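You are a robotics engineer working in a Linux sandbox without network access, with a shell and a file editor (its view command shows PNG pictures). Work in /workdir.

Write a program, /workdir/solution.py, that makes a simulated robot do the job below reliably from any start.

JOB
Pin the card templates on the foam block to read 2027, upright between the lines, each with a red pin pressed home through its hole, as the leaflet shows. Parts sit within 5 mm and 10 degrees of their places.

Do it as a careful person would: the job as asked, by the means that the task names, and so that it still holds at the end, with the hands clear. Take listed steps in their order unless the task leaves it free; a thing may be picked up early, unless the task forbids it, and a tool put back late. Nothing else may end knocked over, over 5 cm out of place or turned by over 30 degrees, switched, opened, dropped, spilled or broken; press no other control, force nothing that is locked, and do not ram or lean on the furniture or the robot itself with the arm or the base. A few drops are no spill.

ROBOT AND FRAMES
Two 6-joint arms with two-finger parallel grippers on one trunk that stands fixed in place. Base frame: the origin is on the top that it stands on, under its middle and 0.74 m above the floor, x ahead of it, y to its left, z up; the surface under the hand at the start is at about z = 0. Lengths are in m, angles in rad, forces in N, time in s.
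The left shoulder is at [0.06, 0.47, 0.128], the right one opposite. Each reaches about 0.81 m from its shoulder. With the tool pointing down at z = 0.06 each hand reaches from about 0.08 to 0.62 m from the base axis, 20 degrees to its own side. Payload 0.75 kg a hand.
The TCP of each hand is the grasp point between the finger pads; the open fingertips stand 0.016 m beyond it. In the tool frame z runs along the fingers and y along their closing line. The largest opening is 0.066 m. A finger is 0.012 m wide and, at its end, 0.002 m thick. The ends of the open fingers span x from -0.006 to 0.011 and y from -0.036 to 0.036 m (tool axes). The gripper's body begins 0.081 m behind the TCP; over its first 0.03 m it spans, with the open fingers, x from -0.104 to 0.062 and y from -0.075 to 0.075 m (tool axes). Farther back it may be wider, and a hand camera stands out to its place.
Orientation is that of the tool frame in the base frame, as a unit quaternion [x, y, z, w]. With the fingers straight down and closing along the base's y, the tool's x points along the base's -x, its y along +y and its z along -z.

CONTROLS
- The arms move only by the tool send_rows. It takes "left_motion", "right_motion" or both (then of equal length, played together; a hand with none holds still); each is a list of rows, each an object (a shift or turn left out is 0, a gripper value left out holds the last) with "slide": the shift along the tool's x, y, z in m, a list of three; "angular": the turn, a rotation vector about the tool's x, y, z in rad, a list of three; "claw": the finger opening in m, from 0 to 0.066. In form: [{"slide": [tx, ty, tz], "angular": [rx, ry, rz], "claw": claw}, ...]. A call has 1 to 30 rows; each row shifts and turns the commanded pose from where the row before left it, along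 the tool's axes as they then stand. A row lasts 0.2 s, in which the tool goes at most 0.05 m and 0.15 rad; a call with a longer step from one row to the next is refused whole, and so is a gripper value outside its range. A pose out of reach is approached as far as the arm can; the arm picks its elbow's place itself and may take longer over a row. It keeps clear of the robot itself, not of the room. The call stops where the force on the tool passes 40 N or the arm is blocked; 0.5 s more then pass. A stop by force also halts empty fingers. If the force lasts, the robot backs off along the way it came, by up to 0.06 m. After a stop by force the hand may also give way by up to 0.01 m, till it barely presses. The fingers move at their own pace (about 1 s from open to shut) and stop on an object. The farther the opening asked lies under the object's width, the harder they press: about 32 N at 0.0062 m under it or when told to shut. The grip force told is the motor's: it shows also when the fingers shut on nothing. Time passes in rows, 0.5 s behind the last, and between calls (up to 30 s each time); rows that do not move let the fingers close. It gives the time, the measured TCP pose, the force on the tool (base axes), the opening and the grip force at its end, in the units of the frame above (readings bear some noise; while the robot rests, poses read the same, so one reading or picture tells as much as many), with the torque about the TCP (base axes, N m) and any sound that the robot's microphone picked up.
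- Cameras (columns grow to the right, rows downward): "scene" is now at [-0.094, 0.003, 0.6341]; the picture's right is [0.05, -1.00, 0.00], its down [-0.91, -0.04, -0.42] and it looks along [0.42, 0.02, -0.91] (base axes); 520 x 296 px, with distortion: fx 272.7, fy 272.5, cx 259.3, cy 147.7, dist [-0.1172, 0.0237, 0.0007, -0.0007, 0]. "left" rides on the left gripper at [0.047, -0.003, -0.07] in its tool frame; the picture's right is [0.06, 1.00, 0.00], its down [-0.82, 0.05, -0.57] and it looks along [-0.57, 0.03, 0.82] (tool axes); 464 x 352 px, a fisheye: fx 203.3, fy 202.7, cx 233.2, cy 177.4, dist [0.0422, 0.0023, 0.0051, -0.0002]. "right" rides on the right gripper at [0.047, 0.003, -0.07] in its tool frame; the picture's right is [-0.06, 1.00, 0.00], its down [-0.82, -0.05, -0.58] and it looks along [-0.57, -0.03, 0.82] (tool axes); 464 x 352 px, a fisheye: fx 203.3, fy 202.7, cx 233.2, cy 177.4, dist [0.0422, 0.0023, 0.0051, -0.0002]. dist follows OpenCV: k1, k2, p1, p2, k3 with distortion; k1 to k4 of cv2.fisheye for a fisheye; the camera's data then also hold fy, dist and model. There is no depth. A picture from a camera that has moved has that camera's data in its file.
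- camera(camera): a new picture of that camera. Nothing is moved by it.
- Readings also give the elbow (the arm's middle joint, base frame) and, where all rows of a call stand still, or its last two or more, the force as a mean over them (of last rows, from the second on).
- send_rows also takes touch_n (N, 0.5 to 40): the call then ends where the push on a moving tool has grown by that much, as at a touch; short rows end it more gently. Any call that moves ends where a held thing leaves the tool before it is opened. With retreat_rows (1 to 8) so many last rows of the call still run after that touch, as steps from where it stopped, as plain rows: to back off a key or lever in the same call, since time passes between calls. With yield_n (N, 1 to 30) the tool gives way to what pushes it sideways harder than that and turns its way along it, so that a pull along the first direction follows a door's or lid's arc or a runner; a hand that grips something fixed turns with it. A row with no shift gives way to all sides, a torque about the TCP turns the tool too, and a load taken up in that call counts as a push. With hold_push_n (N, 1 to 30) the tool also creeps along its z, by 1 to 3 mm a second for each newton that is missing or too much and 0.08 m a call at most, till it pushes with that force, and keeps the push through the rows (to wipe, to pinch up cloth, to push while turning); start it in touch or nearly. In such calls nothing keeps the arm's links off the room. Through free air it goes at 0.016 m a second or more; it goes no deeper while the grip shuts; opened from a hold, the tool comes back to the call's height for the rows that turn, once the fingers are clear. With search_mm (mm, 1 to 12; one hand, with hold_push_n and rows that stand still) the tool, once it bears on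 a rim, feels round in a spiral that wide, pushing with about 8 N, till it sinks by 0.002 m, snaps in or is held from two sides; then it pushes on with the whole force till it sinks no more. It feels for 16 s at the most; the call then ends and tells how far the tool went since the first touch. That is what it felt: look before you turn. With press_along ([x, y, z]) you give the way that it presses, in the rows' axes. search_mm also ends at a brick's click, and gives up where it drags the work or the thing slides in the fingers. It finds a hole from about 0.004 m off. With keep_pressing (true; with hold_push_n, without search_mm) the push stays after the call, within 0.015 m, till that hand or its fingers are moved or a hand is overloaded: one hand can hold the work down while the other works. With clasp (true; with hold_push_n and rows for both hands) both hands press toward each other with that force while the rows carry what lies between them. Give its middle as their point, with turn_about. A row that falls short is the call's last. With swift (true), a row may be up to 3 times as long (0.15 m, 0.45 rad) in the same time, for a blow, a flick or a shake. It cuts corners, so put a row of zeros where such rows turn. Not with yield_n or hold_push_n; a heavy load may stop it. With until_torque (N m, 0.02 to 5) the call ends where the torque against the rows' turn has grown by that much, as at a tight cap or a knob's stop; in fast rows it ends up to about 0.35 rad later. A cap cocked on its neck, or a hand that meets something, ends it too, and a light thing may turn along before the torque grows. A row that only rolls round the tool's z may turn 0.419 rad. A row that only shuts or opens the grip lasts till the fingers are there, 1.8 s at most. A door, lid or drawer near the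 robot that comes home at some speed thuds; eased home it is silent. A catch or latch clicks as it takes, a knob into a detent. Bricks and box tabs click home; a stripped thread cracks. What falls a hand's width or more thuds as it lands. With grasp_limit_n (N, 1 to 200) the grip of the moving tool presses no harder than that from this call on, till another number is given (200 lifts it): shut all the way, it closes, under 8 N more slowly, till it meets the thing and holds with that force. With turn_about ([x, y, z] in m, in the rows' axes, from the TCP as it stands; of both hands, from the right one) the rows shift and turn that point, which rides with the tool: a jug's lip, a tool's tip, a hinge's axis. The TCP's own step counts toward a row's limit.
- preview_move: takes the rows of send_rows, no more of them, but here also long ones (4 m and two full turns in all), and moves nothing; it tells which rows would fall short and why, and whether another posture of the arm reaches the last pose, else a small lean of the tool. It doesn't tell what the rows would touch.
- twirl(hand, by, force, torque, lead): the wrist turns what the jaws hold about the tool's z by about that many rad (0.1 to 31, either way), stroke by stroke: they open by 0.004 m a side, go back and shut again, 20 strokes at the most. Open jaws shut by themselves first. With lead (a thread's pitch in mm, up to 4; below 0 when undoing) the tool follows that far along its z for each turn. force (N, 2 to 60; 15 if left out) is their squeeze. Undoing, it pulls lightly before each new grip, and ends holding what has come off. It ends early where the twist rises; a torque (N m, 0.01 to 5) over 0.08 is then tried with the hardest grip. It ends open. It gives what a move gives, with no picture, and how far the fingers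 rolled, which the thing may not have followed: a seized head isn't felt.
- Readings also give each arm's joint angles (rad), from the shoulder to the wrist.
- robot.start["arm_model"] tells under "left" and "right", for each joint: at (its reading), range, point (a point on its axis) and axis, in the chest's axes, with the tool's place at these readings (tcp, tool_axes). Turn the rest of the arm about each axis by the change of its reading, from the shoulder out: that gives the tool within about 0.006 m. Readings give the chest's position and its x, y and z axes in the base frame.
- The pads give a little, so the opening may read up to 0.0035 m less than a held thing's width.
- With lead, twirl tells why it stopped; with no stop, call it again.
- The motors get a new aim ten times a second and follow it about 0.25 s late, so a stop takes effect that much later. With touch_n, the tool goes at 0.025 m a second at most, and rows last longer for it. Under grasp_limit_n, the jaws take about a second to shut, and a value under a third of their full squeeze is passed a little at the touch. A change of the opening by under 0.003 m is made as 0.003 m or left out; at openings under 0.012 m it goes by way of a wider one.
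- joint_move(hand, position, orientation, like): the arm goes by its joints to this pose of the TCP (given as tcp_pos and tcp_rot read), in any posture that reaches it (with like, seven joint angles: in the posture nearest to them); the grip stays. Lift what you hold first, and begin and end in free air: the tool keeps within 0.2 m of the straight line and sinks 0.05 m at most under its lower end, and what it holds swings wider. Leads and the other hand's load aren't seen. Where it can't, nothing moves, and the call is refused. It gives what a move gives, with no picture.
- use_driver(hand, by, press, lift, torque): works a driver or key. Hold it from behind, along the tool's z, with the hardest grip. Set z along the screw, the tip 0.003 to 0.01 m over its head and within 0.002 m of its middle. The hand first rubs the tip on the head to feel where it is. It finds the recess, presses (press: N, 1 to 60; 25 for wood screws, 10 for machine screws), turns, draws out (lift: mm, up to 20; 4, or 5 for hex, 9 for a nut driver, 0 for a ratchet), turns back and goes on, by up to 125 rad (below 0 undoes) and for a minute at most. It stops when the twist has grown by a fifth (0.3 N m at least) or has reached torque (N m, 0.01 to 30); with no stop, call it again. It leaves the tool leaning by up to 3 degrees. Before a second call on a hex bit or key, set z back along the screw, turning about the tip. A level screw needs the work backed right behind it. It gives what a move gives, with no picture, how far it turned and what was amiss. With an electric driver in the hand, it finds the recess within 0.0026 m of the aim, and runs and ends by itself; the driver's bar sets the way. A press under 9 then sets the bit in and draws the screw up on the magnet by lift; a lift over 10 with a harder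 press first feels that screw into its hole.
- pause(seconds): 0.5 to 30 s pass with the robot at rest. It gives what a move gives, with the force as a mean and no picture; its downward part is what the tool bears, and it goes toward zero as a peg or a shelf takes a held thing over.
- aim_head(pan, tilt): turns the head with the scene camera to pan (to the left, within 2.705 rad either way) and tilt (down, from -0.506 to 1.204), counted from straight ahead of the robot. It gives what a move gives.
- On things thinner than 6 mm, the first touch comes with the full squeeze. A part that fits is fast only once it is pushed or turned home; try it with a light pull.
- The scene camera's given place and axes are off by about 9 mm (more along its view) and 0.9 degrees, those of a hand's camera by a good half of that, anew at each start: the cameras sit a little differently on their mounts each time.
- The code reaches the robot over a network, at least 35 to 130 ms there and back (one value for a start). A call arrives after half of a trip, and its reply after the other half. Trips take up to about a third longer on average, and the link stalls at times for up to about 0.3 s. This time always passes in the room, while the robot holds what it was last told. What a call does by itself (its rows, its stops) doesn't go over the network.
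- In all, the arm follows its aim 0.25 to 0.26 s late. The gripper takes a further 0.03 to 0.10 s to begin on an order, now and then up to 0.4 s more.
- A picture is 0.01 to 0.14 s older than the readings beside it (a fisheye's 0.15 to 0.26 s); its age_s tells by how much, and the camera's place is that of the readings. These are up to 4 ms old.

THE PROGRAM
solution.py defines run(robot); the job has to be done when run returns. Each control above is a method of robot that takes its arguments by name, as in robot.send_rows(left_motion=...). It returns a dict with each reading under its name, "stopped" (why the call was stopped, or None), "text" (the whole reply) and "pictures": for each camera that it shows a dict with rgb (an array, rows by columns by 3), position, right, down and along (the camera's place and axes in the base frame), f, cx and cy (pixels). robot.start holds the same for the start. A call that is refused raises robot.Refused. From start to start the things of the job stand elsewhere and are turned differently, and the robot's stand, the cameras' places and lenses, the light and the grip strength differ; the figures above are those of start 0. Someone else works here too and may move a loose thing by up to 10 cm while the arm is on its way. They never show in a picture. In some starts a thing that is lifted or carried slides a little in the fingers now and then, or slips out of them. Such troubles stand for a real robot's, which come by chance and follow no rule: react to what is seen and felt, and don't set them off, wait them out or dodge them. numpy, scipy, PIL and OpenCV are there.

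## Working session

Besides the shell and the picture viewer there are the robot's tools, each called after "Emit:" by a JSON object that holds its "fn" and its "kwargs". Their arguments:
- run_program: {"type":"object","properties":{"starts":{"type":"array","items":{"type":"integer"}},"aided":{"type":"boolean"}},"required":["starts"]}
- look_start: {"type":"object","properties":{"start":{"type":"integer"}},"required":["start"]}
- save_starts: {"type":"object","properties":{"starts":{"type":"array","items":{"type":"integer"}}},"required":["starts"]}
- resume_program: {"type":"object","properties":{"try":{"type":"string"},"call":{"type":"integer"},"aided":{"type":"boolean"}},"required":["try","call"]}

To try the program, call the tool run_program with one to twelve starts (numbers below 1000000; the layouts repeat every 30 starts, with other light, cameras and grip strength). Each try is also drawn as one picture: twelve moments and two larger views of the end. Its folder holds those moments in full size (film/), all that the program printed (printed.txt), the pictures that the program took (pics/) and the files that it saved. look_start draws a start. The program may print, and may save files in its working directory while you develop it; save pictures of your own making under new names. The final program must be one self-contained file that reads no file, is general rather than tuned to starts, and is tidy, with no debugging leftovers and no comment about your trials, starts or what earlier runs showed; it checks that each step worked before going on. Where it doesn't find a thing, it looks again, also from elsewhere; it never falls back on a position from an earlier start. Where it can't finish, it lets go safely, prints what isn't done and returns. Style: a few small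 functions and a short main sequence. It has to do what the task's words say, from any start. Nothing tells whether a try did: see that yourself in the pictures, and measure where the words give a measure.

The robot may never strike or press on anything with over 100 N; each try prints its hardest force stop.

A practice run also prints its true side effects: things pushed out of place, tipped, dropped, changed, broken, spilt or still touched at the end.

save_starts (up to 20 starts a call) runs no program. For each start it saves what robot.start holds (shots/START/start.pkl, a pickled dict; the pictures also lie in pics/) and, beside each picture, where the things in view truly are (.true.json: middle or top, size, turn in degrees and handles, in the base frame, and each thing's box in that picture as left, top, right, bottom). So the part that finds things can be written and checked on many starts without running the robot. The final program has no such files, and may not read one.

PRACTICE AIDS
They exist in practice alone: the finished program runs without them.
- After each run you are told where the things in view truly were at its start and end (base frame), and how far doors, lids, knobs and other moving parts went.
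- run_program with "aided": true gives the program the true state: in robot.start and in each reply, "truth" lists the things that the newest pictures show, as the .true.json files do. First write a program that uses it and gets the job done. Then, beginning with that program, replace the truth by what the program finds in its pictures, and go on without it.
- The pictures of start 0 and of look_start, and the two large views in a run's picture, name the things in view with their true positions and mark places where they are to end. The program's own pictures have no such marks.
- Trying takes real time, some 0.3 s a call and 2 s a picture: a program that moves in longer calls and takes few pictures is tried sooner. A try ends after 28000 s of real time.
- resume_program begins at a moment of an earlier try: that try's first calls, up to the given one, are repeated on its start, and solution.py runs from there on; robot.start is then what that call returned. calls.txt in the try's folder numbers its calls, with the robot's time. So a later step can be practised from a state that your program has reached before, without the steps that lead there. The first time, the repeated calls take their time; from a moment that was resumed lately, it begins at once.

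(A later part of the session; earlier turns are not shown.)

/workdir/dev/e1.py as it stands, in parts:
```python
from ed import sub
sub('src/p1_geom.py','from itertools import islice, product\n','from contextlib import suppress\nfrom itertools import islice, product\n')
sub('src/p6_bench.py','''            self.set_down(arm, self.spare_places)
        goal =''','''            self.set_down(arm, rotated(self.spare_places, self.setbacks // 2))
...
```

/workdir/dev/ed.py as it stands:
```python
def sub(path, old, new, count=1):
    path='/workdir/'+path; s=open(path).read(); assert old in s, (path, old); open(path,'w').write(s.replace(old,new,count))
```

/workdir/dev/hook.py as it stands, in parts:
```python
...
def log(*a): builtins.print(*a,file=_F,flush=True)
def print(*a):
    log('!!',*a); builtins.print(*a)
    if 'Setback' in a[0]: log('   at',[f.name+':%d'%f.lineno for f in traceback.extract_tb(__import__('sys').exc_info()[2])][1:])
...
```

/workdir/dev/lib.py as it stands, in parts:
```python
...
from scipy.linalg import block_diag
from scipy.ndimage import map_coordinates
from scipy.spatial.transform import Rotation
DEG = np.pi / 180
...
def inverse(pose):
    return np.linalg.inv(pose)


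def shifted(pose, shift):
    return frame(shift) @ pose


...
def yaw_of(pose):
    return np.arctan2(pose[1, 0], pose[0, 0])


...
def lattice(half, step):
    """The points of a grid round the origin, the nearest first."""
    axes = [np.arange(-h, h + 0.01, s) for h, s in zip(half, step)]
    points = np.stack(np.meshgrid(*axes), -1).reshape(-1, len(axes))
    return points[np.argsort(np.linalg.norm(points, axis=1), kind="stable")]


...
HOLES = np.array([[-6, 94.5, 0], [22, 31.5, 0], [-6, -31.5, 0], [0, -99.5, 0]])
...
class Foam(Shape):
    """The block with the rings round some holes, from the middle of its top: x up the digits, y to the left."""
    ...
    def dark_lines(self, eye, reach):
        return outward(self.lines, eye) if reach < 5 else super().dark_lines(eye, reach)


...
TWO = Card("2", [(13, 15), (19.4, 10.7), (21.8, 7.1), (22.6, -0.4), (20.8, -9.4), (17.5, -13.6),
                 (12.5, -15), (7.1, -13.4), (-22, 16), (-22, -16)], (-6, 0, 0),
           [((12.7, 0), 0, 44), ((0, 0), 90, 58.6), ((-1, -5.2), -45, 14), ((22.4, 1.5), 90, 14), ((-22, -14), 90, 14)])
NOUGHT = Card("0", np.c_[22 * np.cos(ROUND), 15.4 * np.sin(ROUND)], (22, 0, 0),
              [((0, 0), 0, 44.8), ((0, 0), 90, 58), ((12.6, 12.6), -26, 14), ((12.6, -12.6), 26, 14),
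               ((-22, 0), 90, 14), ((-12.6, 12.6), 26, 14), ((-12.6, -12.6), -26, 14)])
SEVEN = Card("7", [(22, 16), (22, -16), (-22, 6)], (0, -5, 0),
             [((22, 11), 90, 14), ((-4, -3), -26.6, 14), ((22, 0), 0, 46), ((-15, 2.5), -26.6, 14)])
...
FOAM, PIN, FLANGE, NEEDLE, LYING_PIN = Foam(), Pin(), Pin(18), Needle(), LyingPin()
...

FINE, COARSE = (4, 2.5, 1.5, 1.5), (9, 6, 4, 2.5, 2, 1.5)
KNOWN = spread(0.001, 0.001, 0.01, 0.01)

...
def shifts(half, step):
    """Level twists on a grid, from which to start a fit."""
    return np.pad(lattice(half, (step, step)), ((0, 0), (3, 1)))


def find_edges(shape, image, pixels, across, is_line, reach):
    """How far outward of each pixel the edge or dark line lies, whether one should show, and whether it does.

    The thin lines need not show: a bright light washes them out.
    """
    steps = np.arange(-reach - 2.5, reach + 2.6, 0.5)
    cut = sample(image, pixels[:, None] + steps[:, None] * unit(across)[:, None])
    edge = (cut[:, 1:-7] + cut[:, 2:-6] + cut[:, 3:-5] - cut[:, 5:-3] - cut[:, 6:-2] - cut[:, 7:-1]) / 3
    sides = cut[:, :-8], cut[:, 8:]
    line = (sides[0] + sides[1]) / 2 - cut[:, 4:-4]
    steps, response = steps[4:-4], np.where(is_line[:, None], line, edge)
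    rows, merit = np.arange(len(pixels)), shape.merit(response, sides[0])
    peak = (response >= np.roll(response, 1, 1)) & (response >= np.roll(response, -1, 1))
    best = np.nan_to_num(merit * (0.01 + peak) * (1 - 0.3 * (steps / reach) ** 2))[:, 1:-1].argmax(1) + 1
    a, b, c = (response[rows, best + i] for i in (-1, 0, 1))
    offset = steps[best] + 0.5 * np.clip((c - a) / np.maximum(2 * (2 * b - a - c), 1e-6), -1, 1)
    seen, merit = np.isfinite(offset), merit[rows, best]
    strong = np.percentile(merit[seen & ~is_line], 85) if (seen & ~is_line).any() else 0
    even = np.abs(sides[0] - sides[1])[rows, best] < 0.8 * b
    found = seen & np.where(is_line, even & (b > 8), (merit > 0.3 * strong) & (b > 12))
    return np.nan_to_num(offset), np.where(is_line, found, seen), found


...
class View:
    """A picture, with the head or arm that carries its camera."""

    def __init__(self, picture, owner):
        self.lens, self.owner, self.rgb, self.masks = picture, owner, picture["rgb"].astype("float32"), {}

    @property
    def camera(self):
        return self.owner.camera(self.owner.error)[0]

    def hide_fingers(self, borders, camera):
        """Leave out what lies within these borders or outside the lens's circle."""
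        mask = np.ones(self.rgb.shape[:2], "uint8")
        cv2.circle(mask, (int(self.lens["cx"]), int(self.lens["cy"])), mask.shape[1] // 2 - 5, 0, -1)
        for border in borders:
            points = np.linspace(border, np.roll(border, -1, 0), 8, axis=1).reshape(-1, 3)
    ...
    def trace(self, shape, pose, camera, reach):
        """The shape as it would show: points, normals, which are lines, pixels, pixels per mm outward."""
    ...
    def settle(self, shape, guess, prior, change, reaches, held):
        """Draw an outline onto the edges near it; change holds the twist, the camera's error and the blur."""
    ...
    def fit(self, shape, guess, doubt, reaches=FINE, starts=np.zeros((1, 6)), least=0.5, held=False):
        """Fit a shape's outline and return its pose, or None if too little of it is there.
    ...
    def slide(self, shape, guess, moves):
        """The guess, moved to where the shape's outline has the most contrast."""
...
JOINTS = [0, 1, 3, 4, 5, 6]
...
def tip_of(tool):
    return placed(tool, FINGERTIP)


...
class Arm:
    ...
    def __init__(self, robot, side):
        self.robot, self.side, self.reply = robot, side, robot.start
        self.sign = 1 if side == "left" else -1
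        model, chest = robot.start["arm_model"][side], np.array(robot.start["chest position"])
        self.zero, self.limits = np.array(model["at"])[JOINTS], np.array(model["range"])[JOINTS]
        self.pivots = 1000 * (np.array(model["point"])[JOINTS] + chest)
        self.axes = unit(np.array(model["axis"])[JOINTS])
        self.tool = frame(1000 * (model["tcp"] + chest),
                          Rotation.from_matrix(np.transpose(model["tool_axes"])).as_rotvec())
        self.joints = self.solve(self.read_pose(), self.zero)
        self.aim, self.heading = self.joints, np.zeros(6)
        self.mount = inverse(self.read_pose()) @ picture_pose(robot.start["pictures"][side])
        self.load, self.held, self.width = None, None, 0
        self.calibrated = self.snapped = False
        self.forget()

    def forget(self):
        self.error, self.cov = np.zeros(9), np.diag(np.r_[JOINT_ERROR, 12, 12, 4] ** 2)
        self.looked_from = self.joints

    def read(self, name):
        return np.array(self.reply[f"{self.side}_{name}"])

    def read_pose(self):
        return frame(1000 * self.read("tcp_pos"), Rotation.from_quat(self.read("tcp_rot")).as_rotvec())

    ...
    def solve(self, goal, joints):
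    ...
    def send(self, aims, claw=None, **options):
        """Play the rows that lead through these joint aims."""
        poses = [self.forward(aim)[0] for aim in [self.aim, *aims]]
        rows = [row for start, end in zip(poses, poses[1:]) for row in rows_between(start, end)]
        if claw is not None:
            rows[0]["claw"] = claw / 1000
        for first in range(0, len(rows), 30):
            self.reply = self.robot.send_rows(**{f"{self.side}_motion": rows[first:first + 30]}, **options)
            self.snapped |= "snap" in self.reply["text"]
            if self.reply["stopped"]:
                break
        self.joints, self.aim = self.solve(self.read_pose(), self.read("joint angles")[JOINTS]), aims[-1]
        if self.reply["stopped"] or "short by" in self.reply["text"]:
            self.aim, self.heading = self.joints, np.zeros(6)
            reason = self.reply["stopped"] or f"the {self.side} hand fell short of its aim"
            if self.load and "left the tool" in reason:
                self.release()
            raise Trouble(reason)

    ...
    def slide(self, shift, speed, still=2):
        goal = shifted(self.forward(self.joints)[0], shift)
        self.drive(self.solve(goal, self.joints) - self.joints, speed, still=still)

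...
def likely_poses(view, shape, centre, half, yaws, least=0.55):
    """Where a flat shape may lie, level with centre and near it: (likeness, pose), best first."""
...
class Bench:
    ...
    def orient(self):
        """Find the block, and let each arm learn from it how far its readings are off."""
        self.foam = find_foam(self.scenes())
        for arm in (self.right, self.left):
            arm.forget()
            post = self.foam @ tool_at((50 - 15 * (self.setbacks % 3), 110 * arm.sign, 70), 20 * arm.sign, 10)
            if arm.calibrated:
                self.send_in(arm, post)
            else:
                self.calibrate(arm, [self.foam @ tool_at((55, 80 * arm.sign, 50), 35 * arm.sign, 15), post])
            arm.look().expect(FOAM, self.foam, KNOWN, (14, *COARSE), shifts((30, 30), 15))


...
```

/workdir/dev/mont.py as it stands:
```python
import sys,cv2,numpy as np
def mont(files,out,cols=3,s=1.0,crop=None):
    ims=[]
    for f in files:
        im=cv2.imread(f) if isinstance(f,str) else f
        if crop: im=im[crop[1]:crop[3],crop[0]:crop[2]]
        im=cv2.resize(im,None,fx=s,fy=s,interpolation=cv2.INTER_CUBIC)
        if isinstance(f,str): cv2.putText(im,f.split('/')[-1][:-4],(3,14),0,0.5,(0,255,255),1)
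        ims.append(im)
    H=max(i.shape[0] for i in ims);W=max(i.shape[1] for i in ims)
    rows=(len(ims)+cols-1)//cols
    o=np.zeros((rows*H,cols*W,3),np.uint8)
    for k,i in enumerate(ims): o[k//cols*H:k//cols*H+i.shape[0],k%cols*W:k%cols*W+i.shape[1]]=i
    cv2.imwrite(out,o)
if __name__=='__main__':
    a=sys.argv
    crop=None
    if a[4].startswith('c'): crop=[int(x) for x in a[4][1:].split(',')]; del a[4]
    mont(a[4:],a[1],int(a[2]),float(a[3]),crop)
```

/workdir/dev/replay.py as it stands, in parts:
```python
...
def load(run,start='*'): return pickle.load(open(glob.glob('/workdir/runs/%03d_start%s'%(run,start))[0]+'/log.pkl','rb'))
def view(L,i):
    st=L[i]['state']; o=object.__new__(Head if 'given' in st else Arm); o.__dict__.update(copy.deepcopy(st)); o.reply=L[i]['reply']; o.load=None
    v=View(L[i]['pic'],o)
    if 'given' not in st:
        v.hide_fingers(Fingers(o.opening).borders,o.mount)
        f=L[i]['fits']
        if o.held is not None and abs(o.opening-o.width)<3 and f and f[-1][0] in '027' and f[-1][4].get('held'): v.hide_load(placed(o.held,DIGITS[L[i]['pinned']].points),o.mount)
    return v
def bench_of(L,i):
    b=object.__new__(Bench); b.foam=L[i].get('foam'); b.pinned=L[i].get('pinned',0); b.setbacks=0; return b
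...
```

```bash
cd /workdir/dev && cat > n3.py <<'E'
from replay import *
import sys,glob,time
rng=np.random.default_rng(int(sys.argv[1]))
for d in sorted(glob.glob('/workdir/runs/031_*')+glob.glob('/workdir/runs/028_*'))[int(sys.argv[1])::2]:
    L=pickle.load(open(d+'/log.pkl','rb'))
    idx=[i for i,l in enumerate(L) if l['fits'] and l['fits'][0][0]=='Foam' and l['state'].get('side') and len(l['fits'][0][3][1])==25][:2]
    out=[]
    for i in idx:
        foam=L[i]['foam']; res=[]
        v=view(L,i); v.owner.cov[6:8,6:8]=16**2*np.eye(2)
        t=time.time(); v.fit(FOAM,foam,KNOWN,(14,*COARSE),shifts((45,45),15),least=0); t=time.time()-t; ref=inverse(foam)@v.camera; e=v.owner.error[6:8].copy()
        s='%s old %.2f new %.2f e%s %.1fs'%(L[i]['state']['side'][0],L[i]['fits'][0][6],v.match,e.round(),t)
        for k in range(2):
            a=rng.uniform(0,2*np.pi); f2=shifted(foam,np.r_[45*np.array([np.cos(a),np.sin(a)])-e,0])
            v=view(L,i); v.owner.cov[6:8,6:8]=16**2*np.eye(2); v.fit(FOAM,f2,KNOWN,(14,*COARSE),shifts((45,45),15),least=0)
            s+=' [%.2f %.1f]'%(v.match,np.linalg.norm((inverse(f2)@v.camera-ref)[:3,3]))
        out.append(s)
    print(d[-8:],' | '.join(out),flush=True)
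E
python3 n3.py 0 > n3a.out & python3 n3.py 1 > n3b.out; wait; cat n3a.out n3b.out | sort
```

```text
start100 r old 1.00 new 1.00 e[8. 3.] 0.9s [1.00 0.9] [1.00 0.6] | l old 0.99 new 1.00 e[15.  7.] 0.8s [1.00 2.5] [1.00 1.7]
start101 r old 1.00 new 1.00 e[-8. -9.] 0.9s [1.00 0.5] [1.00 0.7] | l old 1.00 new 1.00 e[-2. -2.] 0.8s [1.00 0.5] [1.00 1.0]
start102 r old 0.99 new 0.98 e[ 4. 12.] 1.0s [0.99 1.6] [0.98 2.4] | l old 1.00 new 1.00 e[ 2. 16.] 0.8s [1.00 2.5] [0.83 17.3]
start103 r old 0.99 new 0.99 e[ 4. 11.] 0.8s [0.99 0.6] [0.99 0.5] | l old 0.99 new 0.99 e[ 4. 20.] 0.8s [0.99 0.6] [0.99 0.4]
start104 r old 0.99 new 0.98 e[28. -4.] 0.8s [0.93 55.9] [0.99 0.4] | l old 1.00 new 1.00 e[19.  3.] 0.8s [1.00 1.1] [1.00 0.4]
start105 r old 1.00 new 1.00 e[14. -2.] 0.8s [0.99 55.2] [1.00 1.5] | l old 0.99 new 0.98 e[13. -6.] 0.8s [0.99 0.9] [0.99 1.7]
start106 r old 0.99 new 0.99 e[  6. -13.] 0.8s [0.99 0.8] [0.99 2.4] | l old 0.99 new 0.99 e[  8. -15.] 0.9s [0.99 2.3] [0.85 37.1]
start107 r old 0.99 new 0.99 e[10. -4.] 0.9s [0.98 1.7] [0.99 1.5] | l old 0.98 new 0.99 e[-1. -2.] 0.9s [0.99 0.3] [0.99 0.4]
start108 r old 1.00 new 1.00 e[ 1. -7.] 0.9s [1.00 1.0] [1.00 0.7] | l old 0.96 new 0.99 e[ 3. -3.] 0.8s [1.00 5.0] [0.99 6.4]
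start109 r old 0.97 new 0.98 e[-4. 14.] 0.8s [0.99 1.6] [0.99 1.3] | l old 1.00 new 1.00 e[-12.  13.] 0.8s [1.00 0.5] [1.00 0.3]
start110 r old 1.00 new 1.00 e[ 4. -0.] 0.8s [1.00 1.8] [1.00 1.2] | l old 0.98 new 0.99 e[-11.  -4.] 0.8s [0.98 0.8] [0.99 1.2]
start111 r old 0.99 new 0.99 e[15. 11.] 0.9s [0.99 1.6] [0.98 1.9] | l old 0.99 new 0.99 e[16. 10.] 0.8s [0.99 2.8] [0.99 2.7]
start112 r old 1.00 new 0.98 e[-1.  0.] 0.8s [1.00 4.1] [1.00 8.3] | l old 0.98 new 0.98 e[ 8. -2.] 0.9s [0.98 3.3] [0.98 1.3]
start113 r old 0.99 new 0.99 e[ 15. -11.] 0.8s [0.99 0.8] [0.99 1.2] | l old 0.99 new 0.98 e[14. -2.] 0.8s [0.97 2.2] [0.96 1.9]
start114 r old 1.00 new 1.00 e[-1.  5.] 0.8s [0.99 0.9] [1.00 2.2] | l old 1.00 new 1.00 e[-1.  9.] 0.8s [1.00 0.8] [1.00 1.0]
start115 r old 1.00 new 1.00 e[  3. -17.] 0.9s [1.00 0.3] [1.00 0.2] | l old 1.00 new 1.00 e[-2. -4.] 0.9s [0.99 53.8] [1.00 0.4]
start116 r old 0.99 new 0.99 e[-2. -4.] 0.9s [0.99 0.3] [0.99 0.4] | l old 0.99 new 1.00 e[3. 0.] 0.9s [1.00 2.2] [1.00 0.7]
start117 r old 0.98 new 0.98 e[5. 2.] 0.9s [0.99 5.4] [0.99 4.6] | l old 0.99 new 0.99 e[18.  1.] 0.8s [0.98 1.0] [0.99 3.6]
start118 r old 0.99 new 1.00 e[14. -2.] 0.8s [0.99 2.1] [0.99 4.3] | l old 0.99 new 0.99 e[19. -2.] 0.8s [0.99 2.8] [0.99 0.7]
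start119 
start120 r old 0.98 new 0.98 e[15.  8.] 0.8s [0.98 0.4] [0.98 0.7] | l old 0.90 new 0.90 e[23. 10.] 0.8s [0.90 10.0] [0.98 1.9]
start121 r old 1.00 new 1.00 e[-4. -9.] 0.8s [0.99 1.1] [1.00 0.9] | l old 0.99 new 0.99 e[10. -8.] 0.8s [0.99 2.3] [0.99 0.5]
start122 r old 1.00 new 1.00 e[11. 12.] 0.9s [1.00 2.6] [1.00 2.4] | l old 0.99 new 0.99 e[10. 16.] 0.8s [0.99 1.1] [0.99 0.8]
start123 r old 0.68 new 0.91 e[29. -2.] 0.9s [1.00 38.1] [0.34 104.5] | l old 1.00 new 1.00 e[-26.   0.] 1.0s [0.94 39.2] [1.00 0.1]
```

```bash
cd /workdir/dev && cat mont.py && cat > n4.py <<'E'
from replay import *
L=load(31,123); ims=[]
for i,cov,half in ((4,12,30),(4,16,45),(34,12,30),(8,12,30)):
    foam=L[i]['foam']; v=view(L,i); v.owner.cov[6:8,6:8]=cov**2*np.eye(2)
    v.fit(FOAM,foam,KNOWN,(14,*COARSE),shifts((half,half),15),least=0)
    print(i,v.match,v.owner.error[:6]/DEG,v.owner.error[6:])
    im=v.lens['rgb'][...,::-1].copy()
    for u in v.trace(FOAM,foam,v.camera,1.5)[3].round().astype(int): cv2.circle(im,tuple(u.tolist()),1,(0,200,0),-1)
    ims.append(im)
cv2.imwrite('/tmp/a.png',np.vstack([np.hstack(ims[:2]),np.hstack(ims[2:])]))
E
python3 n4.py
```

```text
import sys,cv2,numpy as np
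def mont(files,out,cols=3,s=1.0,crop=None):
    ims=[]
    for f in files:
        im=cv2.imread(f) if isinstance(f,str) else f
        if crop: im=im[crop[1]:crop[3],crop[0]:crop[2]]
        im=cv2.resize(im,None,fx=s,fy=s,interpolation=cv2.INTER_CUBIC)
        if isinstance(f,str): cv2.putText(im,f.split('/')[-1][:-4],(3,14),0,0.5,(0,255,255),1)
        ims.append(im)
    H=max(i.shape[0] for i in ims);W=max(i.shape[1] for i in ims)
    rows=(len(ims)+cols-1)//cols
    o=np.zeros((rows*H,cols*W,3),np.uint8)
    for k,i in enumerate(ims): o[k//cols*H:k//cols*H+i.shape[0],k%cols*W:k%cols*W+i.shape[1]]=i
    cv2.imwrite(out,o)
if __name__=='__main__':
    a=sys.argv
    crop=None
    if a[4].startswith('c'): crop=[int(x) for x in a[4][1:].split(',')]; del a[4]
    mont(a[4:],a[1],int(a[2]),float(a[3]),crop)
4 0.68125 [ 0.12  0.33 -1.42  5.31  7.15 -2.19] [16.18 19.43  3.42]
4 0.912621359223301 [-0.3   1.4   0.66 13.67  3.35 -5.05] [28.89 -2.49 -0.82]
34 0.9954337899543378 [ 1.94 -0.29  0.56 -0.46 -0.99  0.1 ] [-20.28  -4.64  -0.74]
8 0.9955947136563876 [ 1.54 -0.01  0.57  1.39 -0.97  2.28] [-21.69   0.84  -0.62]
```

View /tmp/a.png

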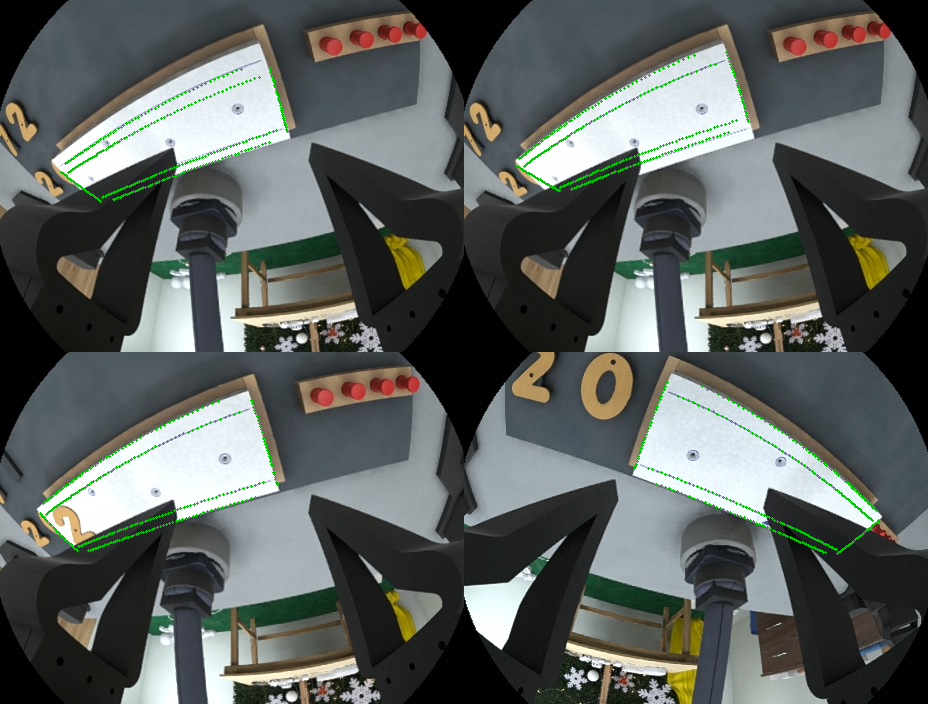

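```bash
cd /workdir/dev && cat > n5.py <<'E'
from replay import *
L=load(31,123); i=4
foam=L[i]['foam']; v=view(L,i); v.owner.cov[6:8,6:8]=16**2*np.eye(2)
prior=np.linalg.inv(block_diag(KNOWN,v.owner.cov,[[0.04]]))
for s in shifts((60,15),15):
    if s[3]<0: continue
    sc,m,c,_=v.settle(FOAM,foam,prior,np.pad(s,(0,10)),(14,*COARSE),False)
    print(s[3:5],'%.0f %.2f'%(sc,m),(c[6:12]/DEG).round(1),c[12:15].round(1),'surprise %.0f'%(c@prior@c))
print(v.slide(FOAM,foam,lattice((60,60,0),(3,3,1)))[:3,3]-foam[:3,3])
print([(round(float(a),2),(p[:3,3]-foam[:3,3]).round(),round(yaw_of(p)/DEG)) for a,p in likely_poses(v,FOAM,foam[:3,3],(70,70),yaw_of(foam)+np.arange(-6,7,3)*DEG,0.3)])
print(v.owner.mount, L[34]['state']['mount'])
E
python3 n5.py
```

```text
[0. 0.] 19 0.17 [-0.4 -0.1 -0.4  0.1  1.4 -0.5] [12.4  5.1  0.9] surprise 1
[  0. -15.] 18 0.17 [-0.3  0.1 -0.3 -0.2  1.3 -0.4] [10.7  5.8  0.7] surprise 1
[15.  0.] 103 0.70 [ 0.4 -0.1 -0.9  5.2  7.2 -1.9] [18.3 22.   3.3] surprise 17
[ 0. 15.] 7 0.08 [-1.2 -1.  -0.2  0.6  1.5  1.4] [  9.7 -12.2   1.1] surprise 3
[ 15. -15.] 93 0.64 [ 0.7 -2.5 -1.3 -0.3  7.   0. ] [-4.4  0.4  4.4] surprise 12
[15. 15.] 92 0.66 [ 0.7 -3.2 -1.3 -1.6  6.6  0.4] [-10.7  -8.2   4.4] surprise 14
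[30.  0.] 103 0.70 [ 0.4 -0.1 -0.9  5.2  7.2 -1.9] [18.3 22.   3.3] surprise 17
[ 30. -15.] 93 0.64 [ 0.7 -2.5 -1.3 -0.3  7.   0. ] [-4.4  0.4  4.4] surprise 12
[30. 15.] 50 0.32 [ 1.4 -2.2 -0.6 -0.1  4.5 -3.7] [ -2.4 -13.2   2.6] surprise 8
[45.  0.] 159 0.92 [-0.4  1.7  0.9 14.8  2.6 -5.5] [30.1 -6.6 -1.6] surprise 60
[ 45. -15.] 164 0.91 [-0.3  1.4  0.7 13.7  3.4 -5. ] [28.9 -2.5 -0.8] surprise 49
[45. 15.] 164 0.91 [-0.3  1.4  0.7 13.7  3.4 -5. ] [28.9 -2.5 -0.8] surprise 49
[60.  0.] 159 0.92 [-0.4  1.7  0.9 14.8  2.6 -5.5] [30.1 -6.6 -1.6] surprise 60
[ 60. -15.] 159 0.92 [-0.4  1.7  0.9 14.8  2.6 -5.5] [30.2 -6.6 -1.6] surprise 60
[60. 15.] 157 0.89 [-0.3  1.4  0.6 13.6  3.6 -5. ] [28.9 -1.2 -0.6] surprise 54
[39. -3.  0.]
[(0.61, array([47., -4.,  0.]), -7)]
[[ -0.05  -0.82  -0.57  49.8 ]
 [  1.    -0.04  -0.04  -1.26]
 [  0.01  -0.57   0.82 -69.07]
 [  0.     0.     0.     1.  ]] [[ -0.05  -0.82  -0.57  49.8 ]
 [  1.    -0.04  -0.04  -1.26]
 [  0.01  -0.57   0.82 -69.07]
 [  0.     0.     0.     1.  ]]
```

```bash
cd /workdir/dev && cat > n6.py <<'E'
from replay import *
import sys,glob,time
part=int(sys.argv[1]); rng=np.random.default_rng(part)
class Bare(Foam):
    def __init__(s,k): super().__init__(); s.k=k
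    def colour(s,rgb): return cv2.morphologyEx(rgb.min(axis=2),cv2.MORPH_CLOSE,np.ones((s.k,s.k)))
    def dark_lines(s,eye,reach): return np.zeros((0,3)),np.zeros((0,3))
def orient(v,foam,shape):
    v.owner.cov[6:8,6:8]=16**2*np.eye(2)
    v.fit(shape,foam,KNOWN,(14,*COARSE),shifts((45,45),15),least=0); m=v.match
    if shape is not FOAM: v.fit(FOAM,foam,KNOWN,COARSE[3:])
    return m
for d in sorted(glob.glob('/workdir/runs/031_*')+glob.glob('/workdir/runs/028_*'))[part::2]:
    L=pickle.load(open(d+'/log.pkl','rb'))
    idx=[i for i,l in enumerate(L) if l['fits'] and l['fits'][0][0]=='Foam' and l['state'].get('side') and len(l['fits'][0][3][1])==25][:2]
    out=[]
    for i in idx:
        foam=L[i]['foam']; sh=Bare(5)
        v=view(L,i); m=orient(v,foam,sh); ref=inverse(foam)@v.camera; e=v.owner.error[6:8].copy()
        s='%s old %.2f new %.2f/%.2f e%s'%(L[i]['state']['side'][0],L[i]['fits'][0][6],m,v.match,e.round())
        for k in range(3):
            a=rng.uniform(0,2*np.pi); f2=shifted(foam,np.r_[45*np.array([np.cos(a),np.sin(a)])-e,0])
            v=view(L,i); m=orient(v,f2,sh)
            s+=' [%.2f %.1f]'%(m,np.linalg.norm((inverse(f2)@v.camera-ref)[:3,3]))
        out.append(s)
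    print(d[-8:],' | '.join(out),flush=True)
E
python3 n6.py 0 > n3a.out & python3 n6.py 1 > n3b.out; wait; cat n3a.out n3b.out | sort
```

```text
start100 r old 1.00 new 1.00/1.00 e[8. 3.] [1.00 2.5] [0.99 1.9] [0.98 5.0] | l old 0.99 new 1.00/0.99 e[13.  9.] [1.00 5.9] [1.00 1.0] [0.99 4.8]
start101 r old 1.00 new 0.99/1.00 e[ -9. -11.] [0.99 0.1] [1.00 0.3] [0.99 0.1] | l old 1.00 new 1.00/1.00 e[-5. -1.] [1.00 0.1] [1.00 0.5] [1.00 0.1]
start102 r old 0.99 new 0.99/0.98 e[ 4. 12.] [1.00 0.8] [0.98 0.5] [0.98 0.9] | l old 1.00 new 0.99/1.00 e[ 2. 18.] [0.98 2.7] [0.72 44.7] [0.98 5.5]
start103 r old 0.99 new 1.00/0.99 e[3. 9.] [1.00 0.6] [1.00 0.2] [1.00 0.1] | l old 0.99 new 1.00/0.99 e[ 2. 20.] [1.00 0.2] [1.00 0.7] [1.00 0.6]
start104 r old 0.99 new 0.98/0.97 e[25. -3.] [0.97 1.3] [0.97 2.8] [0.97 4.2] | l old 1.00 new 1.00/1.00 e[19.  3.] [1.00 2.4] [1.00 0.7] [1.00 7.1]
start105 r old 1.00 new 1.00/1.00 e[13. -2.] [1.00 3.4] [1.00 0.5] [0.99 2.5] | l old 0.99 new 1.00/1.00 e[13. -6.] [1.00 4.2] [1.00 4.0] [1.00 3.6]
start106 r old 0.99 new 1.00/0.99 e[  4. -11.] [1.00 2.7] [1.00 5.2] [1.00 5.8] | l old 0.99 new 0.98/0.99 e[  2. -17.] [1.00 2.1] [1.00 4.2] [1.00 4.5]
start107 r old 0.99 new 0.99/0.99 e[10. -3.] [0.98 0.5] [0.99 1.9] [1.00 0.1] | l old 0.98 new 0.98/0.99 e[-4.  0.] [0.98 0.5] [0.98 0.2] [0.98 0.2]
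start108 r old 1.00 new 1.00/1.00 e[-0. -6.] [0.99 1.9] [1.00 2.1] [1.00 4.0] | l old 0.96 new 1.00/1.00 e[ 5. -4.] [1.00 5.2] [1.00 3.9] [0.99 4.6]
start109 r old 0.97 new 0.98/0.98 e[-5. 14.] [0.95 2.5] [0.97 0.6] [0.99 0.9] | l old 1.00 new 0.99/1.00 e[-15.  14.] [0.99 0.2] [0.99 0.7] [0.99 0.2]
start110 r old 1.00 new 1.00/0.99 e[4. 0.] [1.00 1.6] [1.00 4.8] [1.00 3.2] | l old 0.98 new 1.00/0.98 e[-11.  -4.] [1.00 0.2] [0.97 2.3] [0.99 0.2]
start111 r old 0.99 new 0.98/0.99 e[15. 11.] [0.99 5.0] [0.99 4.0] [0.99 5.0] | l old 0.99 new 1.00/0.99 e[14.  9.] [1.00 5.6] [1.00 7.3] [1.00 4.2]
start112 r old 1.00 new 1.00/0.99 e[ 4. -2.] [1.00 6.4] [1.00 5.4] [1.00 5.3] | l old 0.98 new 1.00/0.99 e[ 6. -3.] [0.97 6.1] [0.99 5.2] [0.99 2.8]
start113 r old 0.99 new 1.00/0.99 e[ 12. -12.] [0.99 6.3] [1.00 4.9] [0.99 6.2] | l old 0.99 new 0.96/0.99 e[12. -2.] [0.96 2.4] [0.97 0.9] [0.98 6.8]
start114 r old 1.00 new 0.99/1.00 e[-1.  5.] [1.00 0.2] [1.00 0.2] [1.00 2.5] | l old 1.00 new 1.00/1.00 e[-3. 11.] [1.00 0.5] [1.00 0.5] [1.00 0.6]
start115 r old 1.00 new 0.99/1.00 e[  1. -17.] [0.99 0.1] [0.99 0.2] [0.99 0.2] | l old 1.00 new 1.00/1.00 e[-7. -2.] [1.00 0.5] [1.00 0.1] [1.00 0.5]
start116 r old 0.99 new 1.00/0.99 e[-2. -5.] [0.99 3.2] [0.99 3.0] [1.00 1.1] | l old 0.99 new 1.00/1.00 e[4. 2.] [1.00 0.3] [1.00 3.0] [1.00 0.2]
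start117 r old 0.98 new 1.00/0.99 e[1. 3.] [1.00 0.4] [1.00 0.2] [1.00 0.4] | l old 0.99 new 0.99/0.99 e[19.  2.] [0.99 1.3] [0.99 0.2] [0.99 4.1]
start118 r old 0.99 new 0.99/1.00 e[11. -2.] [0.99 0.2] [0.99 4.1] [0.99 3.3] | l old 0.99 new 1.00/0.99 e[18. -3.] [1.00 0.1] [1.00 0.4] [1.00 5.0]
start119 
start120 r old 0.98 new 0.99/0.98 e[14.  8.] [0.98 5.6] [0.96 2.4] [0.99 3.6] | l old 0.90 new 0.90/0.91 e[24.  8.] [0.87 2.6] [0.91 7.8] [0.97 2.9]
start121 r old 1.00 new 1.00/1.00 e[-3. -8.] [1.00 0.4] [1.00 4.1] [0.99 0.3] | l old 0.99 new 0.98/0.99 e[11. -8.] [0.99 3.3] [0.99 0.3] [0.99 0.2]
start122 r old 1.00 new 1.00/1.00 e[11. 12.] [1.00 3.3] [1.00 0.2] [1.00 3.5] | l old 0.99 new 1.00/0.99 e[10. 18.] [0.98 4.2] [1.00 2.5] [0.99 2.8]
start123 r old 0.68 new 1.00/1.00 e[-27.  -4.] [1.00 0.1] [1.00 0.1] [1.00 0.8] | l old 1.00 new 1.00/1.00 e[-25.   2.] [1.00 0.9] [1.00 1.1] [1.00 0.1]
```

```bash
cd /workdir/dev && cat > n7.py <<'E'
from replay import *
import sys,glob,time
part=int(sys.argv[1]); rng=np.random.default_rng(part)
class Bare(Foam):
    def __init__(s,k): super().__init__(); s.k=k
    def colour(s,rgb): return cv2.morphologyEx(rgb.min(axis=2),cv2.MORPH_CLOSE,np.ones((s.k,s.k)))
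    def dark_lines(s,eye,reach): return np.zeros((0,3)),np.zeros((0,3))
B=Bare(5)
def sight(L,i,shape,pert=0):
    v=view(L,i); b=bench_of(L,i); v.owner.error=v.owner.error+pert
    ok=v.fit(shape,b.foam,KNOWN,(14,*COARSE[:4]),shifts((10,10),10)) is not None; m=v.match
    lengthwise=np.outer(np.arange(-10,11,2),np.r_[0,0,0,b.foam[:3,1]])
    v.fit(Foam(HOLES[b.pinned+1:]),b.foam,KNOWN,COARSE[3:],lengthwise)
    return tip_of(v.owner.pose),m,v.match
R=[]
for d in sorted(glob.glob('/workdir/runs/031_*')+glob.glob('/workdir/runs/028_*'))[part::2]:
    L=pickle.load(open(d+'/log.pkl','rb'))
    idx=[i for i,l in enumerate(L) if len(l['fits'])>1 and l['fits'][1][0]=='Foam' and l['state'].get('side')]
    for i in idx[part::2]:
        a=sight(L,i,FOAM); b=sight(L,i,B)
        p=np.r_[rng.normal(0,1,6)*np.array([1,1,1,2,2,2])*DEG*0.8,0,0,0]
        pa=sight(L,i,FOAM,p); pb=sight(L,i,B,p)
        R.append((d[-3:],i,L[i]['state']['side'],a,b,pa,pb))
pickle.dump(R,open('n7_%d.pkl'%part,'wb'))
E
time (python3 n7.py 0 & python3 n7.py 1; wait); python3 - <<'E'
import pickle,numpy as np
np.set_printoptions(precision=2,suppress=True)
R=sum([pickle.load(open('/workdir/dev/n7_%d.pkl'%p,'rb')) for p in (0,1)],[])
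d=np.array([np.linalg.norm(r[3][0]-r[4][0]) for r in R]); print(len(R),'old vs new',np.percentile(d,[50,90,99,100]))
for r,x in zip(R,d):
    if x>1.2: print(r[:3],r[4][0]-r[3][0],np.array(r[3][1:]),np.array(r[4][1:]))
for k,n in ((3,'old'),(4,'new')):
    print(n,'match1',np.percentile([r[k][1] for r in R],[0,1,5,50]),'match2',np.percentile([r[k][2] for r in R],[0,1,5,50]))
    e=np.array([np.abs(r[k+2][0]-r[k][0]) for r in R]); print('  perturbed z',np.percentile(e[:,2],[50,90,99]),'x',np.percentile(e[:,0],[50,90,99]),'y',np.percentile(e[:,1],[50,90,99]),'lost',np.mean([r[k+2][2]<r[k][2]-0.15 for r in R]))
E
```

```text
692 old vs new [0.07 0.16 0.45 2.03]
('111', 108, 'left') [ 0.01 -2.03  0.03] [0.81 0.79] [0.72 0.81]
old match1 [0.67 0.72 0.76 0.91] match2 [0.59 0.64 0.68 0.91]
  perturbed z [ 2.88 11.24 18.36] x [ 2.5  13.06 21.42] y [ 2.76  9.99 17.36] lost 0.653179190751445
new match1 [0.47 0.61 0.69 0.87] match2 [0.6  0.64 0.68 0.91]
  perturbed z [ 2.89 11.17 18.4 ] x [ 2.64 13.24 21.38] y [ 2.75 10.02 17.34] lost 0.6502890173410405
real	5m56.527s
user	11m27.810s
sys	0m0.640s
```

```bash
cd /workdir/dev && cp lib.py lib_old.py && python3 - <<'E'
from ed import sub
sub('src/p1_geom.py','from scipy.ndimage import map_coordinates','from scipy.ndimage import grey_closing, map_coordinates')
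sub('src/p3_view.py','''    The thin lines need not show: a bright light washes them out.
''','''    The thin lines need not show: a bright light washes them out. A wide search ignores them.
''')
sub('src/p3_view.py','''    edge = (cut[:, 1:-7]''','''    if reach > NARROW:
        cut = np.where(np.isnan(cut), np.nan, grey_closing(np.nan_to_num(cut), (1, 9)))
    edge = (cut[:, 1:-7]''')
sub('src/p3_view.py','''FINE, COARSE = (4, 2.5, 1.5, 1.5), (9, 6, 4, 2.5, 2, 1.5)
''','''FINE, COARSE, NARROW = (4, 2.5, 1.5, 1.5), (9, 6, 4, 2.5, 2, 1.5), 4
''')
sub('src/p2_shapes.py','if reach < 5 else super()','if reach <= NARROW else super()')
sub('src/p4_arm.py','JOINT_ERROR, 12, 12, 4]','JOINT_ERROR, 15, 15, 4]')
sub('src/p6_bench.py','(14, *COARSE), shifts((30, 30), 15))','(14, *COARSE), shifts((45, 45), 15), least=0.75)')
sub('src/p4_arm.py','''        self.joints = self.solve(self.read_pose(), self.zero)
        self.aim, self.heading = self.joints, np.zeros(6)
''','''        self.joints = self.aim = self.read_joints()
        self.heading = np.zeros(6)
''')
sub('src/p4_arm.py','''self.joints, self.aim = self.solve(self.read_pose(), self.read("joint angles")[JOINTS]), aims[-1]''','''self.joints, self.aim = self.read_joints(), aims[-1]''')
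sub('src/p4_arm.py','''    @property
    def opening(self):''','''    def read_joints(self):
        """The joint angles, refined by the pose reading unless the arm is stretched too straight for that."""
        angles = self.read("joint angles")[JOINTS]
        with suppress(Trouble):
            return self.solve(self.read_pose(), angles)
        return angles

    @property
    def opening(self):''')
E
cd .. && ./mk.sh dev && cd dev && cat > n8.py <<'E'
from replay import *
import lib,sys,glob,time
part=int(sys.argv[1]); rng=np.random.default_rng(part)
gc=lib.grey_closing
def mode(on): lib.grey_closing=gc if on else (lambda c,s:c)
def orient(L,i,foam):
    v=view(L,i); v.owner.cov[6:8,6:8]=15**2*np.eye(2)
    v.fit(FOAM,foam,KNOWN,(14,*COARSE),shifts((45,45),15),least=0); return v
def sight(L,i,pert=np.zeros(9)):
    v=view(L,i); b=bench_of(L,i); v.owner.error=v.owner.error+pert
    v.fit(FOAM,b.foam,KNOWN,(14,*COARSE[:4]),shifts((10,10),10)); m=v.match
    lengthwise=np.outer(np.arange(-10,11,2),np.r_[0,0,0,b.foam[:3,1]])
    v.fit(Foam(HOLES[b.pinned+1:]),b.foam,KNOWN,COARSE[3:],lengthwise)
    return tip_of(v.owner.pose),m,v.match
R=[];O=[];F=[]
for d in sorted(glob.glob('/workdir/runs/031_*')+glob.glob('/workdir/runs/028_*'))[part::2]:
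    L=pickle.load(open(d+'/log.pkl','rb')); mode(1)
    for i in [i for i,l in enumerate(L) if l['fits'] and l['fits'][0][0]=='Foam' and l['state'].get('side') and len(l['fits'][0][3][1])==25][:2]:
        foam=L[i]['foam']; v=orient(L,i,foam); ref=inverse(foam)@v.camera; e=v.owner.error[6:8].copy(); O.append((d[-3:],i,0,v.match,0))
        for k in range(2):
            a=rng.uniform(0,2*np.pi); f2=shifted(foam,np.r_[45*np.array([np.cos(a),np.sin(a)])-e,0]); v=orient(L,i,f2)
            O.append((d[-3:],i,1,v.match,np.linalg.norm((inverse(f2)@v.camera-ref)[:3,3])))
    idx=[i for i,l in enumerate(L) if len(l['fits'])>1 and l['fits'][1][0]=='Foam' and l['state'].get('side')]
    for i in idx[part::3]+([97] if d.endswith('109') else []):
        p=rng.multivariate_normal(np.zeros(9),L[i]['state']['cov'])*2.0; r=[]
        for on in (0,1):
            mode(on); r+=[sight(L,i),sight(L,i,p)]
        R.append((d[-3:],i,L[i]['state']['side'],r[0],r[2],r[1],r[3]))
    # other shapes: replay the first fit of a view
    for i,l in list(enumerate(L))[part::2]:
        if l['fits'] and l['fits'][0][0] in('2','0','7','Pin','LyingPin') and l['fits'][0][5] is not None:
            n,g,db,a,k,res,m=l['fits'][0]; sh={'2':TWO,'0':NOUGHT,'7':SEVEN,'Pin':PIN,'LyingPin':LYING_PIN}[n]; r=[]
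            for on in (0,1):
                mode(on); v=view(L,i); p=v.fit(sh,g,db,*a,**k); r.append((None if p is None else (inverse(v.camera)@p)[:3,3],v.match))
            F.append((d[-3:],i,n,*r))
pickle.dump((R,O,F),open('n8_%d.pkl'%part,'wb'))
E
time (python3 n8.py 0 & python3 n8.py 1; wait); cat > n9.py <<'E'
import pickle,numpy as np
np.set_printoptions(precision=2,suppress=True)
P=[pickle.load(open('/workdir/dev/n8_%d.pkl'%p,'rb')) for p in (0,1)]
R,O,F=[P[0][k]+P[1][k] for k in range(3)]
print('orient',len(O),[o for o in O if o[3]<0.88 or o[4]>12])
d=np.array([np.linalg.norm(r[3][0]-r[4][0]) for r in R]); print(len(R),'old vs new',np.percentile(d,[50,90,99,100]))
for r,x in zip(R,d):
    if x>1.2 or r[1]==97 and r[0]=='109': print(r[:3],r[4][0]-r[3][0],np.array(r[3][1:]),np.array(r[4][1:]))
for k,n in ((3,'old'),(4,'new')):
    print(n,'match1',np.percentile([r[k][1] for r in R],[0,1,5,50]),'match2',np.percentile([r[k][2] for r in R],[0,1,5,50]))
    e=np.array([np.abs(r[k+2][0]-r[k][0]) for r in R]); print('  perturbed z',np.percentile(e[:,2],[50,90,99]),'x',np.percentile(e[:,0],[50,90,99]),'y',np.percentile(e[:,1],[50,90,99]),'lost',np.mean([r[k+2][2]<r[k][2]-0.15 for r in R]))
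print('others',len(F))
for f in F:
    a,b=f[3:]
    if (a[0] is None)!=(b[0] is None) or a[0] is not None and (np.linalg.norm(a[0]-b[0])>0.8 or abs(a[1]-b[1])>0.08): print(f)
E
python3 n9.py
```

```text
orient 138 [('106', 8, 1, np.float64(0.84), np.float64(39.86215360004684)), ('105', 4, 1, np.float64(0.9941520467836257), np.float64(54.88703344250999))]
467 old vs new [0.   0.   0.03 0.06]
('109', 97, 'left') [ 0.  0. -0.] [0.84 0.84] [0.84 0.84]
old match1 [0.67 0.71 0.78 0.9 ] match2 [0.6  0.63 0.69 0.91]
  perturbed z [ 0.19  1.56 39.04] x [ 0.08  0.82 33.25] y [ 0.21  2.19 21.08] lost 0.07494646680942184
new match1 [0.67 0.71 0.78 0.9 ] match2 [0.6  0.63 0.69 0.91]
  perturbed z [ 0.18  1.53 39.04] x [ 0.08  0.77 28.05] y [ 0.2   2.12 22.66] lost 0.06423982869379015
others 542
('101', 115, 'Pin', (array([  7.95, -45.19, 124.06]), np.float64(0.9591836734693877)), (array([  7.94, -45.36, 124.87]), np.float64(0.9897959183673469)))
('114', 123, 'Pin', (array([  0.88, -70.78, 128.68]), np.float64(0.8674698795180723)), (array([  0.81, -70.37, 127.95]), np.float64(0.8780487804878049)))
real	6m0.310s
user	11m23.697s
sys	0m0.669s
```

Emit:
{"fn": "save_starts", "kwargs": {"starts": [1000,1001,1002,1003,1004,1005,1006,1007,1008,1009,1010,1011,1012,1013,1014,1015,1016,1017,1018,1019]}}

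```text
shots/1000: start.pkl, pics/000_scene.true.json, pics/000_right.true.json, pics/000_left.true.json
shots/1001: start.pkl, pics/000_scene.true.json, pics/000_right.true.json, pics/000_left.true.json
shots/1002: start.pkl, pics/000_scene.true.json, pics/000_right.true.json, pics/000_left.true.json
shots/1003: start.pkl, pics/000_scene.true.json, pics/000_right.true.json, pics/000_left.true.json
shots/1004: start.pkl, pics/000_scene.true.json, pics/000_right.true.json, pics/000_left.true.json
shots/1005: start.pkl, pics/000_scene.true.json, pics/000_right.true.json, pics/000_left.true.json
shots/1006: start.pkl, pics/000_scene.true.json, pics/000_right.true.json, pics/000_left.true.json
shots/1007: start.pkl, pics/000_scene.true.json, pics/000_right.true.json, pics/000_left.true.json
shots/1008: start.pkl, pics/000_scene.true.json, pics/000_right.true.json, pics/000_left.true.json
shots/1009: start.pkl, pics/000_scene.true.json, pics/000_right.true.json, pics/000_left.true.json
shots/1010: start.pkl, pics/000_scene.true.json, pics/000_right.true.json, pics/000_left.true.json
shots/1011: start.pkl, pics/000_scene.true.json, pics/000_right.true.json, pics/000_left.true.json
shots/1012: start.pkl, pics/000_scene.true.json, pics/000_right.true.json, pics/000_left.true.json
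shots/1013: start.pkl, pics/000_scene.true.json, pics/000_right.true.json, pics/000_left.true.json
shots/1014: start.pkl, pics/000_scene.true.json, pics/000_right.true.json, pics/000_left.true.json
shots/1015: start.pkl, pics/000_scene.true.json, pics/000_right.true.json, pics/000_left.true.json
shots/1016: start.pkl, pics/000_scene.true.json, pics/000_right.true.json, pics/000_left.true.json
shots/1017: start.pkl, pics/000_scene.true.json, pics/000_right.true.json, pics/000_left.true.json
shots/1018: start.pkl, pics/000_scene.true.json, pics/000_right.true.json, pics/000_left.true.json
shots/1019: start.pkl, pics/000_scene.true.json, pics/000_right.true.json, pics/000_left.true.json
```

Emit:
{"fn": "save_starts", "kwargs": {"starts": [1020,1021,1022,1023,1024,1025,1026,1027,1028,1029,1030,1031,1032,1033,1034,1035,1036,1037,1038,1039]}}

```text
shots/1020: start.pkl, pics/000_scene.true.json, pics/000_right.true.json, pics/000_left.true.json
shots/1021: start.pkl, pics/000_scene.true.json, pics/000_right.true.json, pics/000_left.true.json
shots/1022: start.pkl, pics/000_scene.true.json, pics/000_right.true.json, pics/000_left.true.json
shots/1023: start.pkl, pics/000_scene.true.json, pics/000_right.true.json, pics/000_left.true.json
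shots/1024: start.pkl, pics/000_scene.true.json, pics/000_right.true.json, pics/000_left.true.json
shots/1025: start.pkl, pics/000_scene.true.json, pics/000_right.true.json, pics/000_left.true.json
shots/1026: start.pkl, pics/000_scene.true.json, pics/000_right.true.json, pics/000_left.true.json
shots/1027: start.pkl, pics/000_scene.true.json, pics/000_right.true.json, pics/000_left.true.json
shots/1028: start.pkl, pics/000_scene.true.json, pics/000_right.true.json, pics/000_left.true.json
shots/1029: start.pkl, pics/000_scene.true.json, pics/000_right.true.json, pics/000_left.true.json
shots/1030: start.pkl, pics/000_scene.true.json, pics/000_right.true.json, pics/000_left.true.json
shots/1031: start.pkl, pics/000_scene.true.json, pics/000_right.true.json, pics/000_left.true.json
shots/1032: start.pkl, pics/000_scene.true.json, pics/000_right.true.json, pics/000_left.true.json
shots/1033: start.pkl, pics/000_scene.true.json, pics/000_right.true.json, pics/000_left.true.json
shots/1034: start.pkl, pics/000_scene.true.json, pics/000_right.true.json, pics/000_left.true.json
shots/1035: start.pkl, pics/000_scene.true.json, pics/000_right.true.json, pics/000_left.true.json
shots/1036: start.pkl, pics/000_scene.true.json, pics/000_right.true.json, pics/000_left.true.json
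shots/1037: start.pkl, pics/000_scene.true.json, pics/000_right.true.json, pics/000_left.true.json
shots/1038: start.pkl, pics/000_scene.true.json, pics/000_right.true.json, pics/000_left.true.json
shots/1039: start.pkl, pics/000_scene.true.json, pics/000_right.true.json, pics/000_left.true.json
```

Emit:
{"fn": "save_starts", "kwargs": {"starts": [1040,1041,1042,1043,1044,1045,1046,1047,1048,1049,1050,1051,1052,1053,1054,1055,1056,1057,1058,1059]}}

```text
shots/1040: start.pkl, pics/000_scene.true.json, pics/000_right.true.json, pics/000_left.true.json
shots/1041: start.pkl, pics/000_scene.true.json, pics/000_right.true.json, pics/000_left.true.json
shots/1042: start.pkl, pics/000_scene.true.json, pics/000_right.true.json, pics/000_left.true.json
shots/1043: start.pkl, pics/000_scene.true.json, pics/000_right.true.json, pics/000_left.true.json
shots/1044: start.pkl, pics/000_scene.true.json, pics/000_right.true.json, pics/000_left.true.json
shots/1045: start.pkl, pics/000_scene.true.json, pics/000_right.true.json, pics/000_left.true.json
shots/1046: start.pkl, pics/000_scene.true.json, pics/000_right.true.json, pics/000_left.true.json
shots/1047: start.pkl, pics/000_scene.true.json, pics/000_right.true.json, pics/000_left.true.json
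shots/1048: start.pkl, pics/000_scene.true.json, pics/000_right.true.json, pics/000_left.true.json
shots/1049: start.pkl, pics/000_scene.true.json, pics/000_right.true.json, pics/000_left.true.json
shots/1050: start.pkl, pics/000_scene.true.json, pics/000_right.true.json, pics/000_left.true.json
shots/1051: start.pkl, pics/000_scene.true.json, pics/000_right.true.json, pics/000_left.true.json
shots/1052: start.pkl, pics/000_scene.true.json, pics/000_right.true.json, pics/000_left.true.json
shots/1053: start.pkl, pics/000_scene.true.json, pics/000_right.true.json, pics/000_left.true.json
shots/1054: start.pkl, pics/000_scene.true.json, pics/000_right.true.json, pics/000_left.true.json
shots/1055: start.pkl, pics/000_scene.true.json, pics/000_right.true.json, pics/000_left.true.json
shots/1056: start.pkl, pics/000_scene.true.json, pics/000_right.true.json, pics/000_left.true.json
shots/1057: start.pkl, pics/000_scene.true.json, pics/000_right.true.json, pics/000_left.true.json
shots/1058: start.pkl, pics/000_scene.true.json, pics/000_right.true.json, pics/000_left.true.json
shots/1059: start.pkl, pics/000_scene.true.json, pics/000_right.true.json, pics/000_left.true.json
```

Emit:
{"fn": "save_starts", "kwargs": {"starts": [1060,1061,1062,1063,1064,1065,1066,1067,1068,1069,1070,1071,1072,1073,1074,1075,1076,1077,1078,1079]}}

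```text
shots/1060: start.pkl, pics/000_scene.true.json, pics/000_right.true.json, pics/000_left.true.json
shots/1061: start.pkl, pics/000_scene.true.json, pics/000_right.true.json, pics/000_left.true.json
shots/1062: start.pkl, pics/000_scene.true.json, pics/000_right.true.json, pics/000_left.true.json
shots/1063: start.pkl, pics/000_scene.true.json, pics/000_right.true.json, pics/000_left.true.json
shots/1064: start.pkl, pics/000_scene.true.json, pics/000_right.true.json, pics/000_left.true.json
shots/1065: start.pkl, pics/000_scene.true.json, pics/000_right.true.json, pics/000_left.true.json
shots/1066: start.pkl, pics/000_scene.true.json, pics/000_right.true.json, pics/000_left.true.json
shots/1067: start.pkl, pics/000_scene.true.json, pics/000_right.true.json, pics/000_left.true.json
shots/1068: start.pkl, pics/000_scene.true.json, pics/000_right.true.json, pics/000_left.true.json
shots/1069: start.pkl, pics/000_scene.true.json, pics/000_right.true.json, pics/000_left.true.json
shots/1070: start.pkl, pics/000_scene.true.json, pics/000_right.true.json, pics/000_left.true.json
shots/1071: start.pkl, pics/000_scene.true.json, pics/000_right.true.json, pics/000_left.true.json
shots/1072: start.pkl, pics/000_scene.true.json, pics/000_right.true.json, pics/000_left.true.json
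shots/1073: start.pkl, pics/000_scene.true.json, pics/000_right.true.json, pics/000_left.true.json
shots/1074: start.pkl, pics/000_scene.true.json, pics/000_right.true.json, pics/000_left.true.json
shots/1075: start.pkl, pics/000_scene.true.json, pics/000_right.true.json, pics/000_left.true.json
shots/1076: start.pkl, pics/000_scene.true.json, pics/000_right.true.json, pics/000_left.true.json
shots/1077: start.pkl, pics/000_scene.true.json, pics/000_right.true.json, pics/000_left.true.json
shots/1078: start.pkl, pics/000_scene.true.json, pics/000_right.true.json, pics/000_left.true.json
shots/1079: start.pkl, pics/000_scene.true.json, pics/000_right.true.json, pics/000_left.true.json
```

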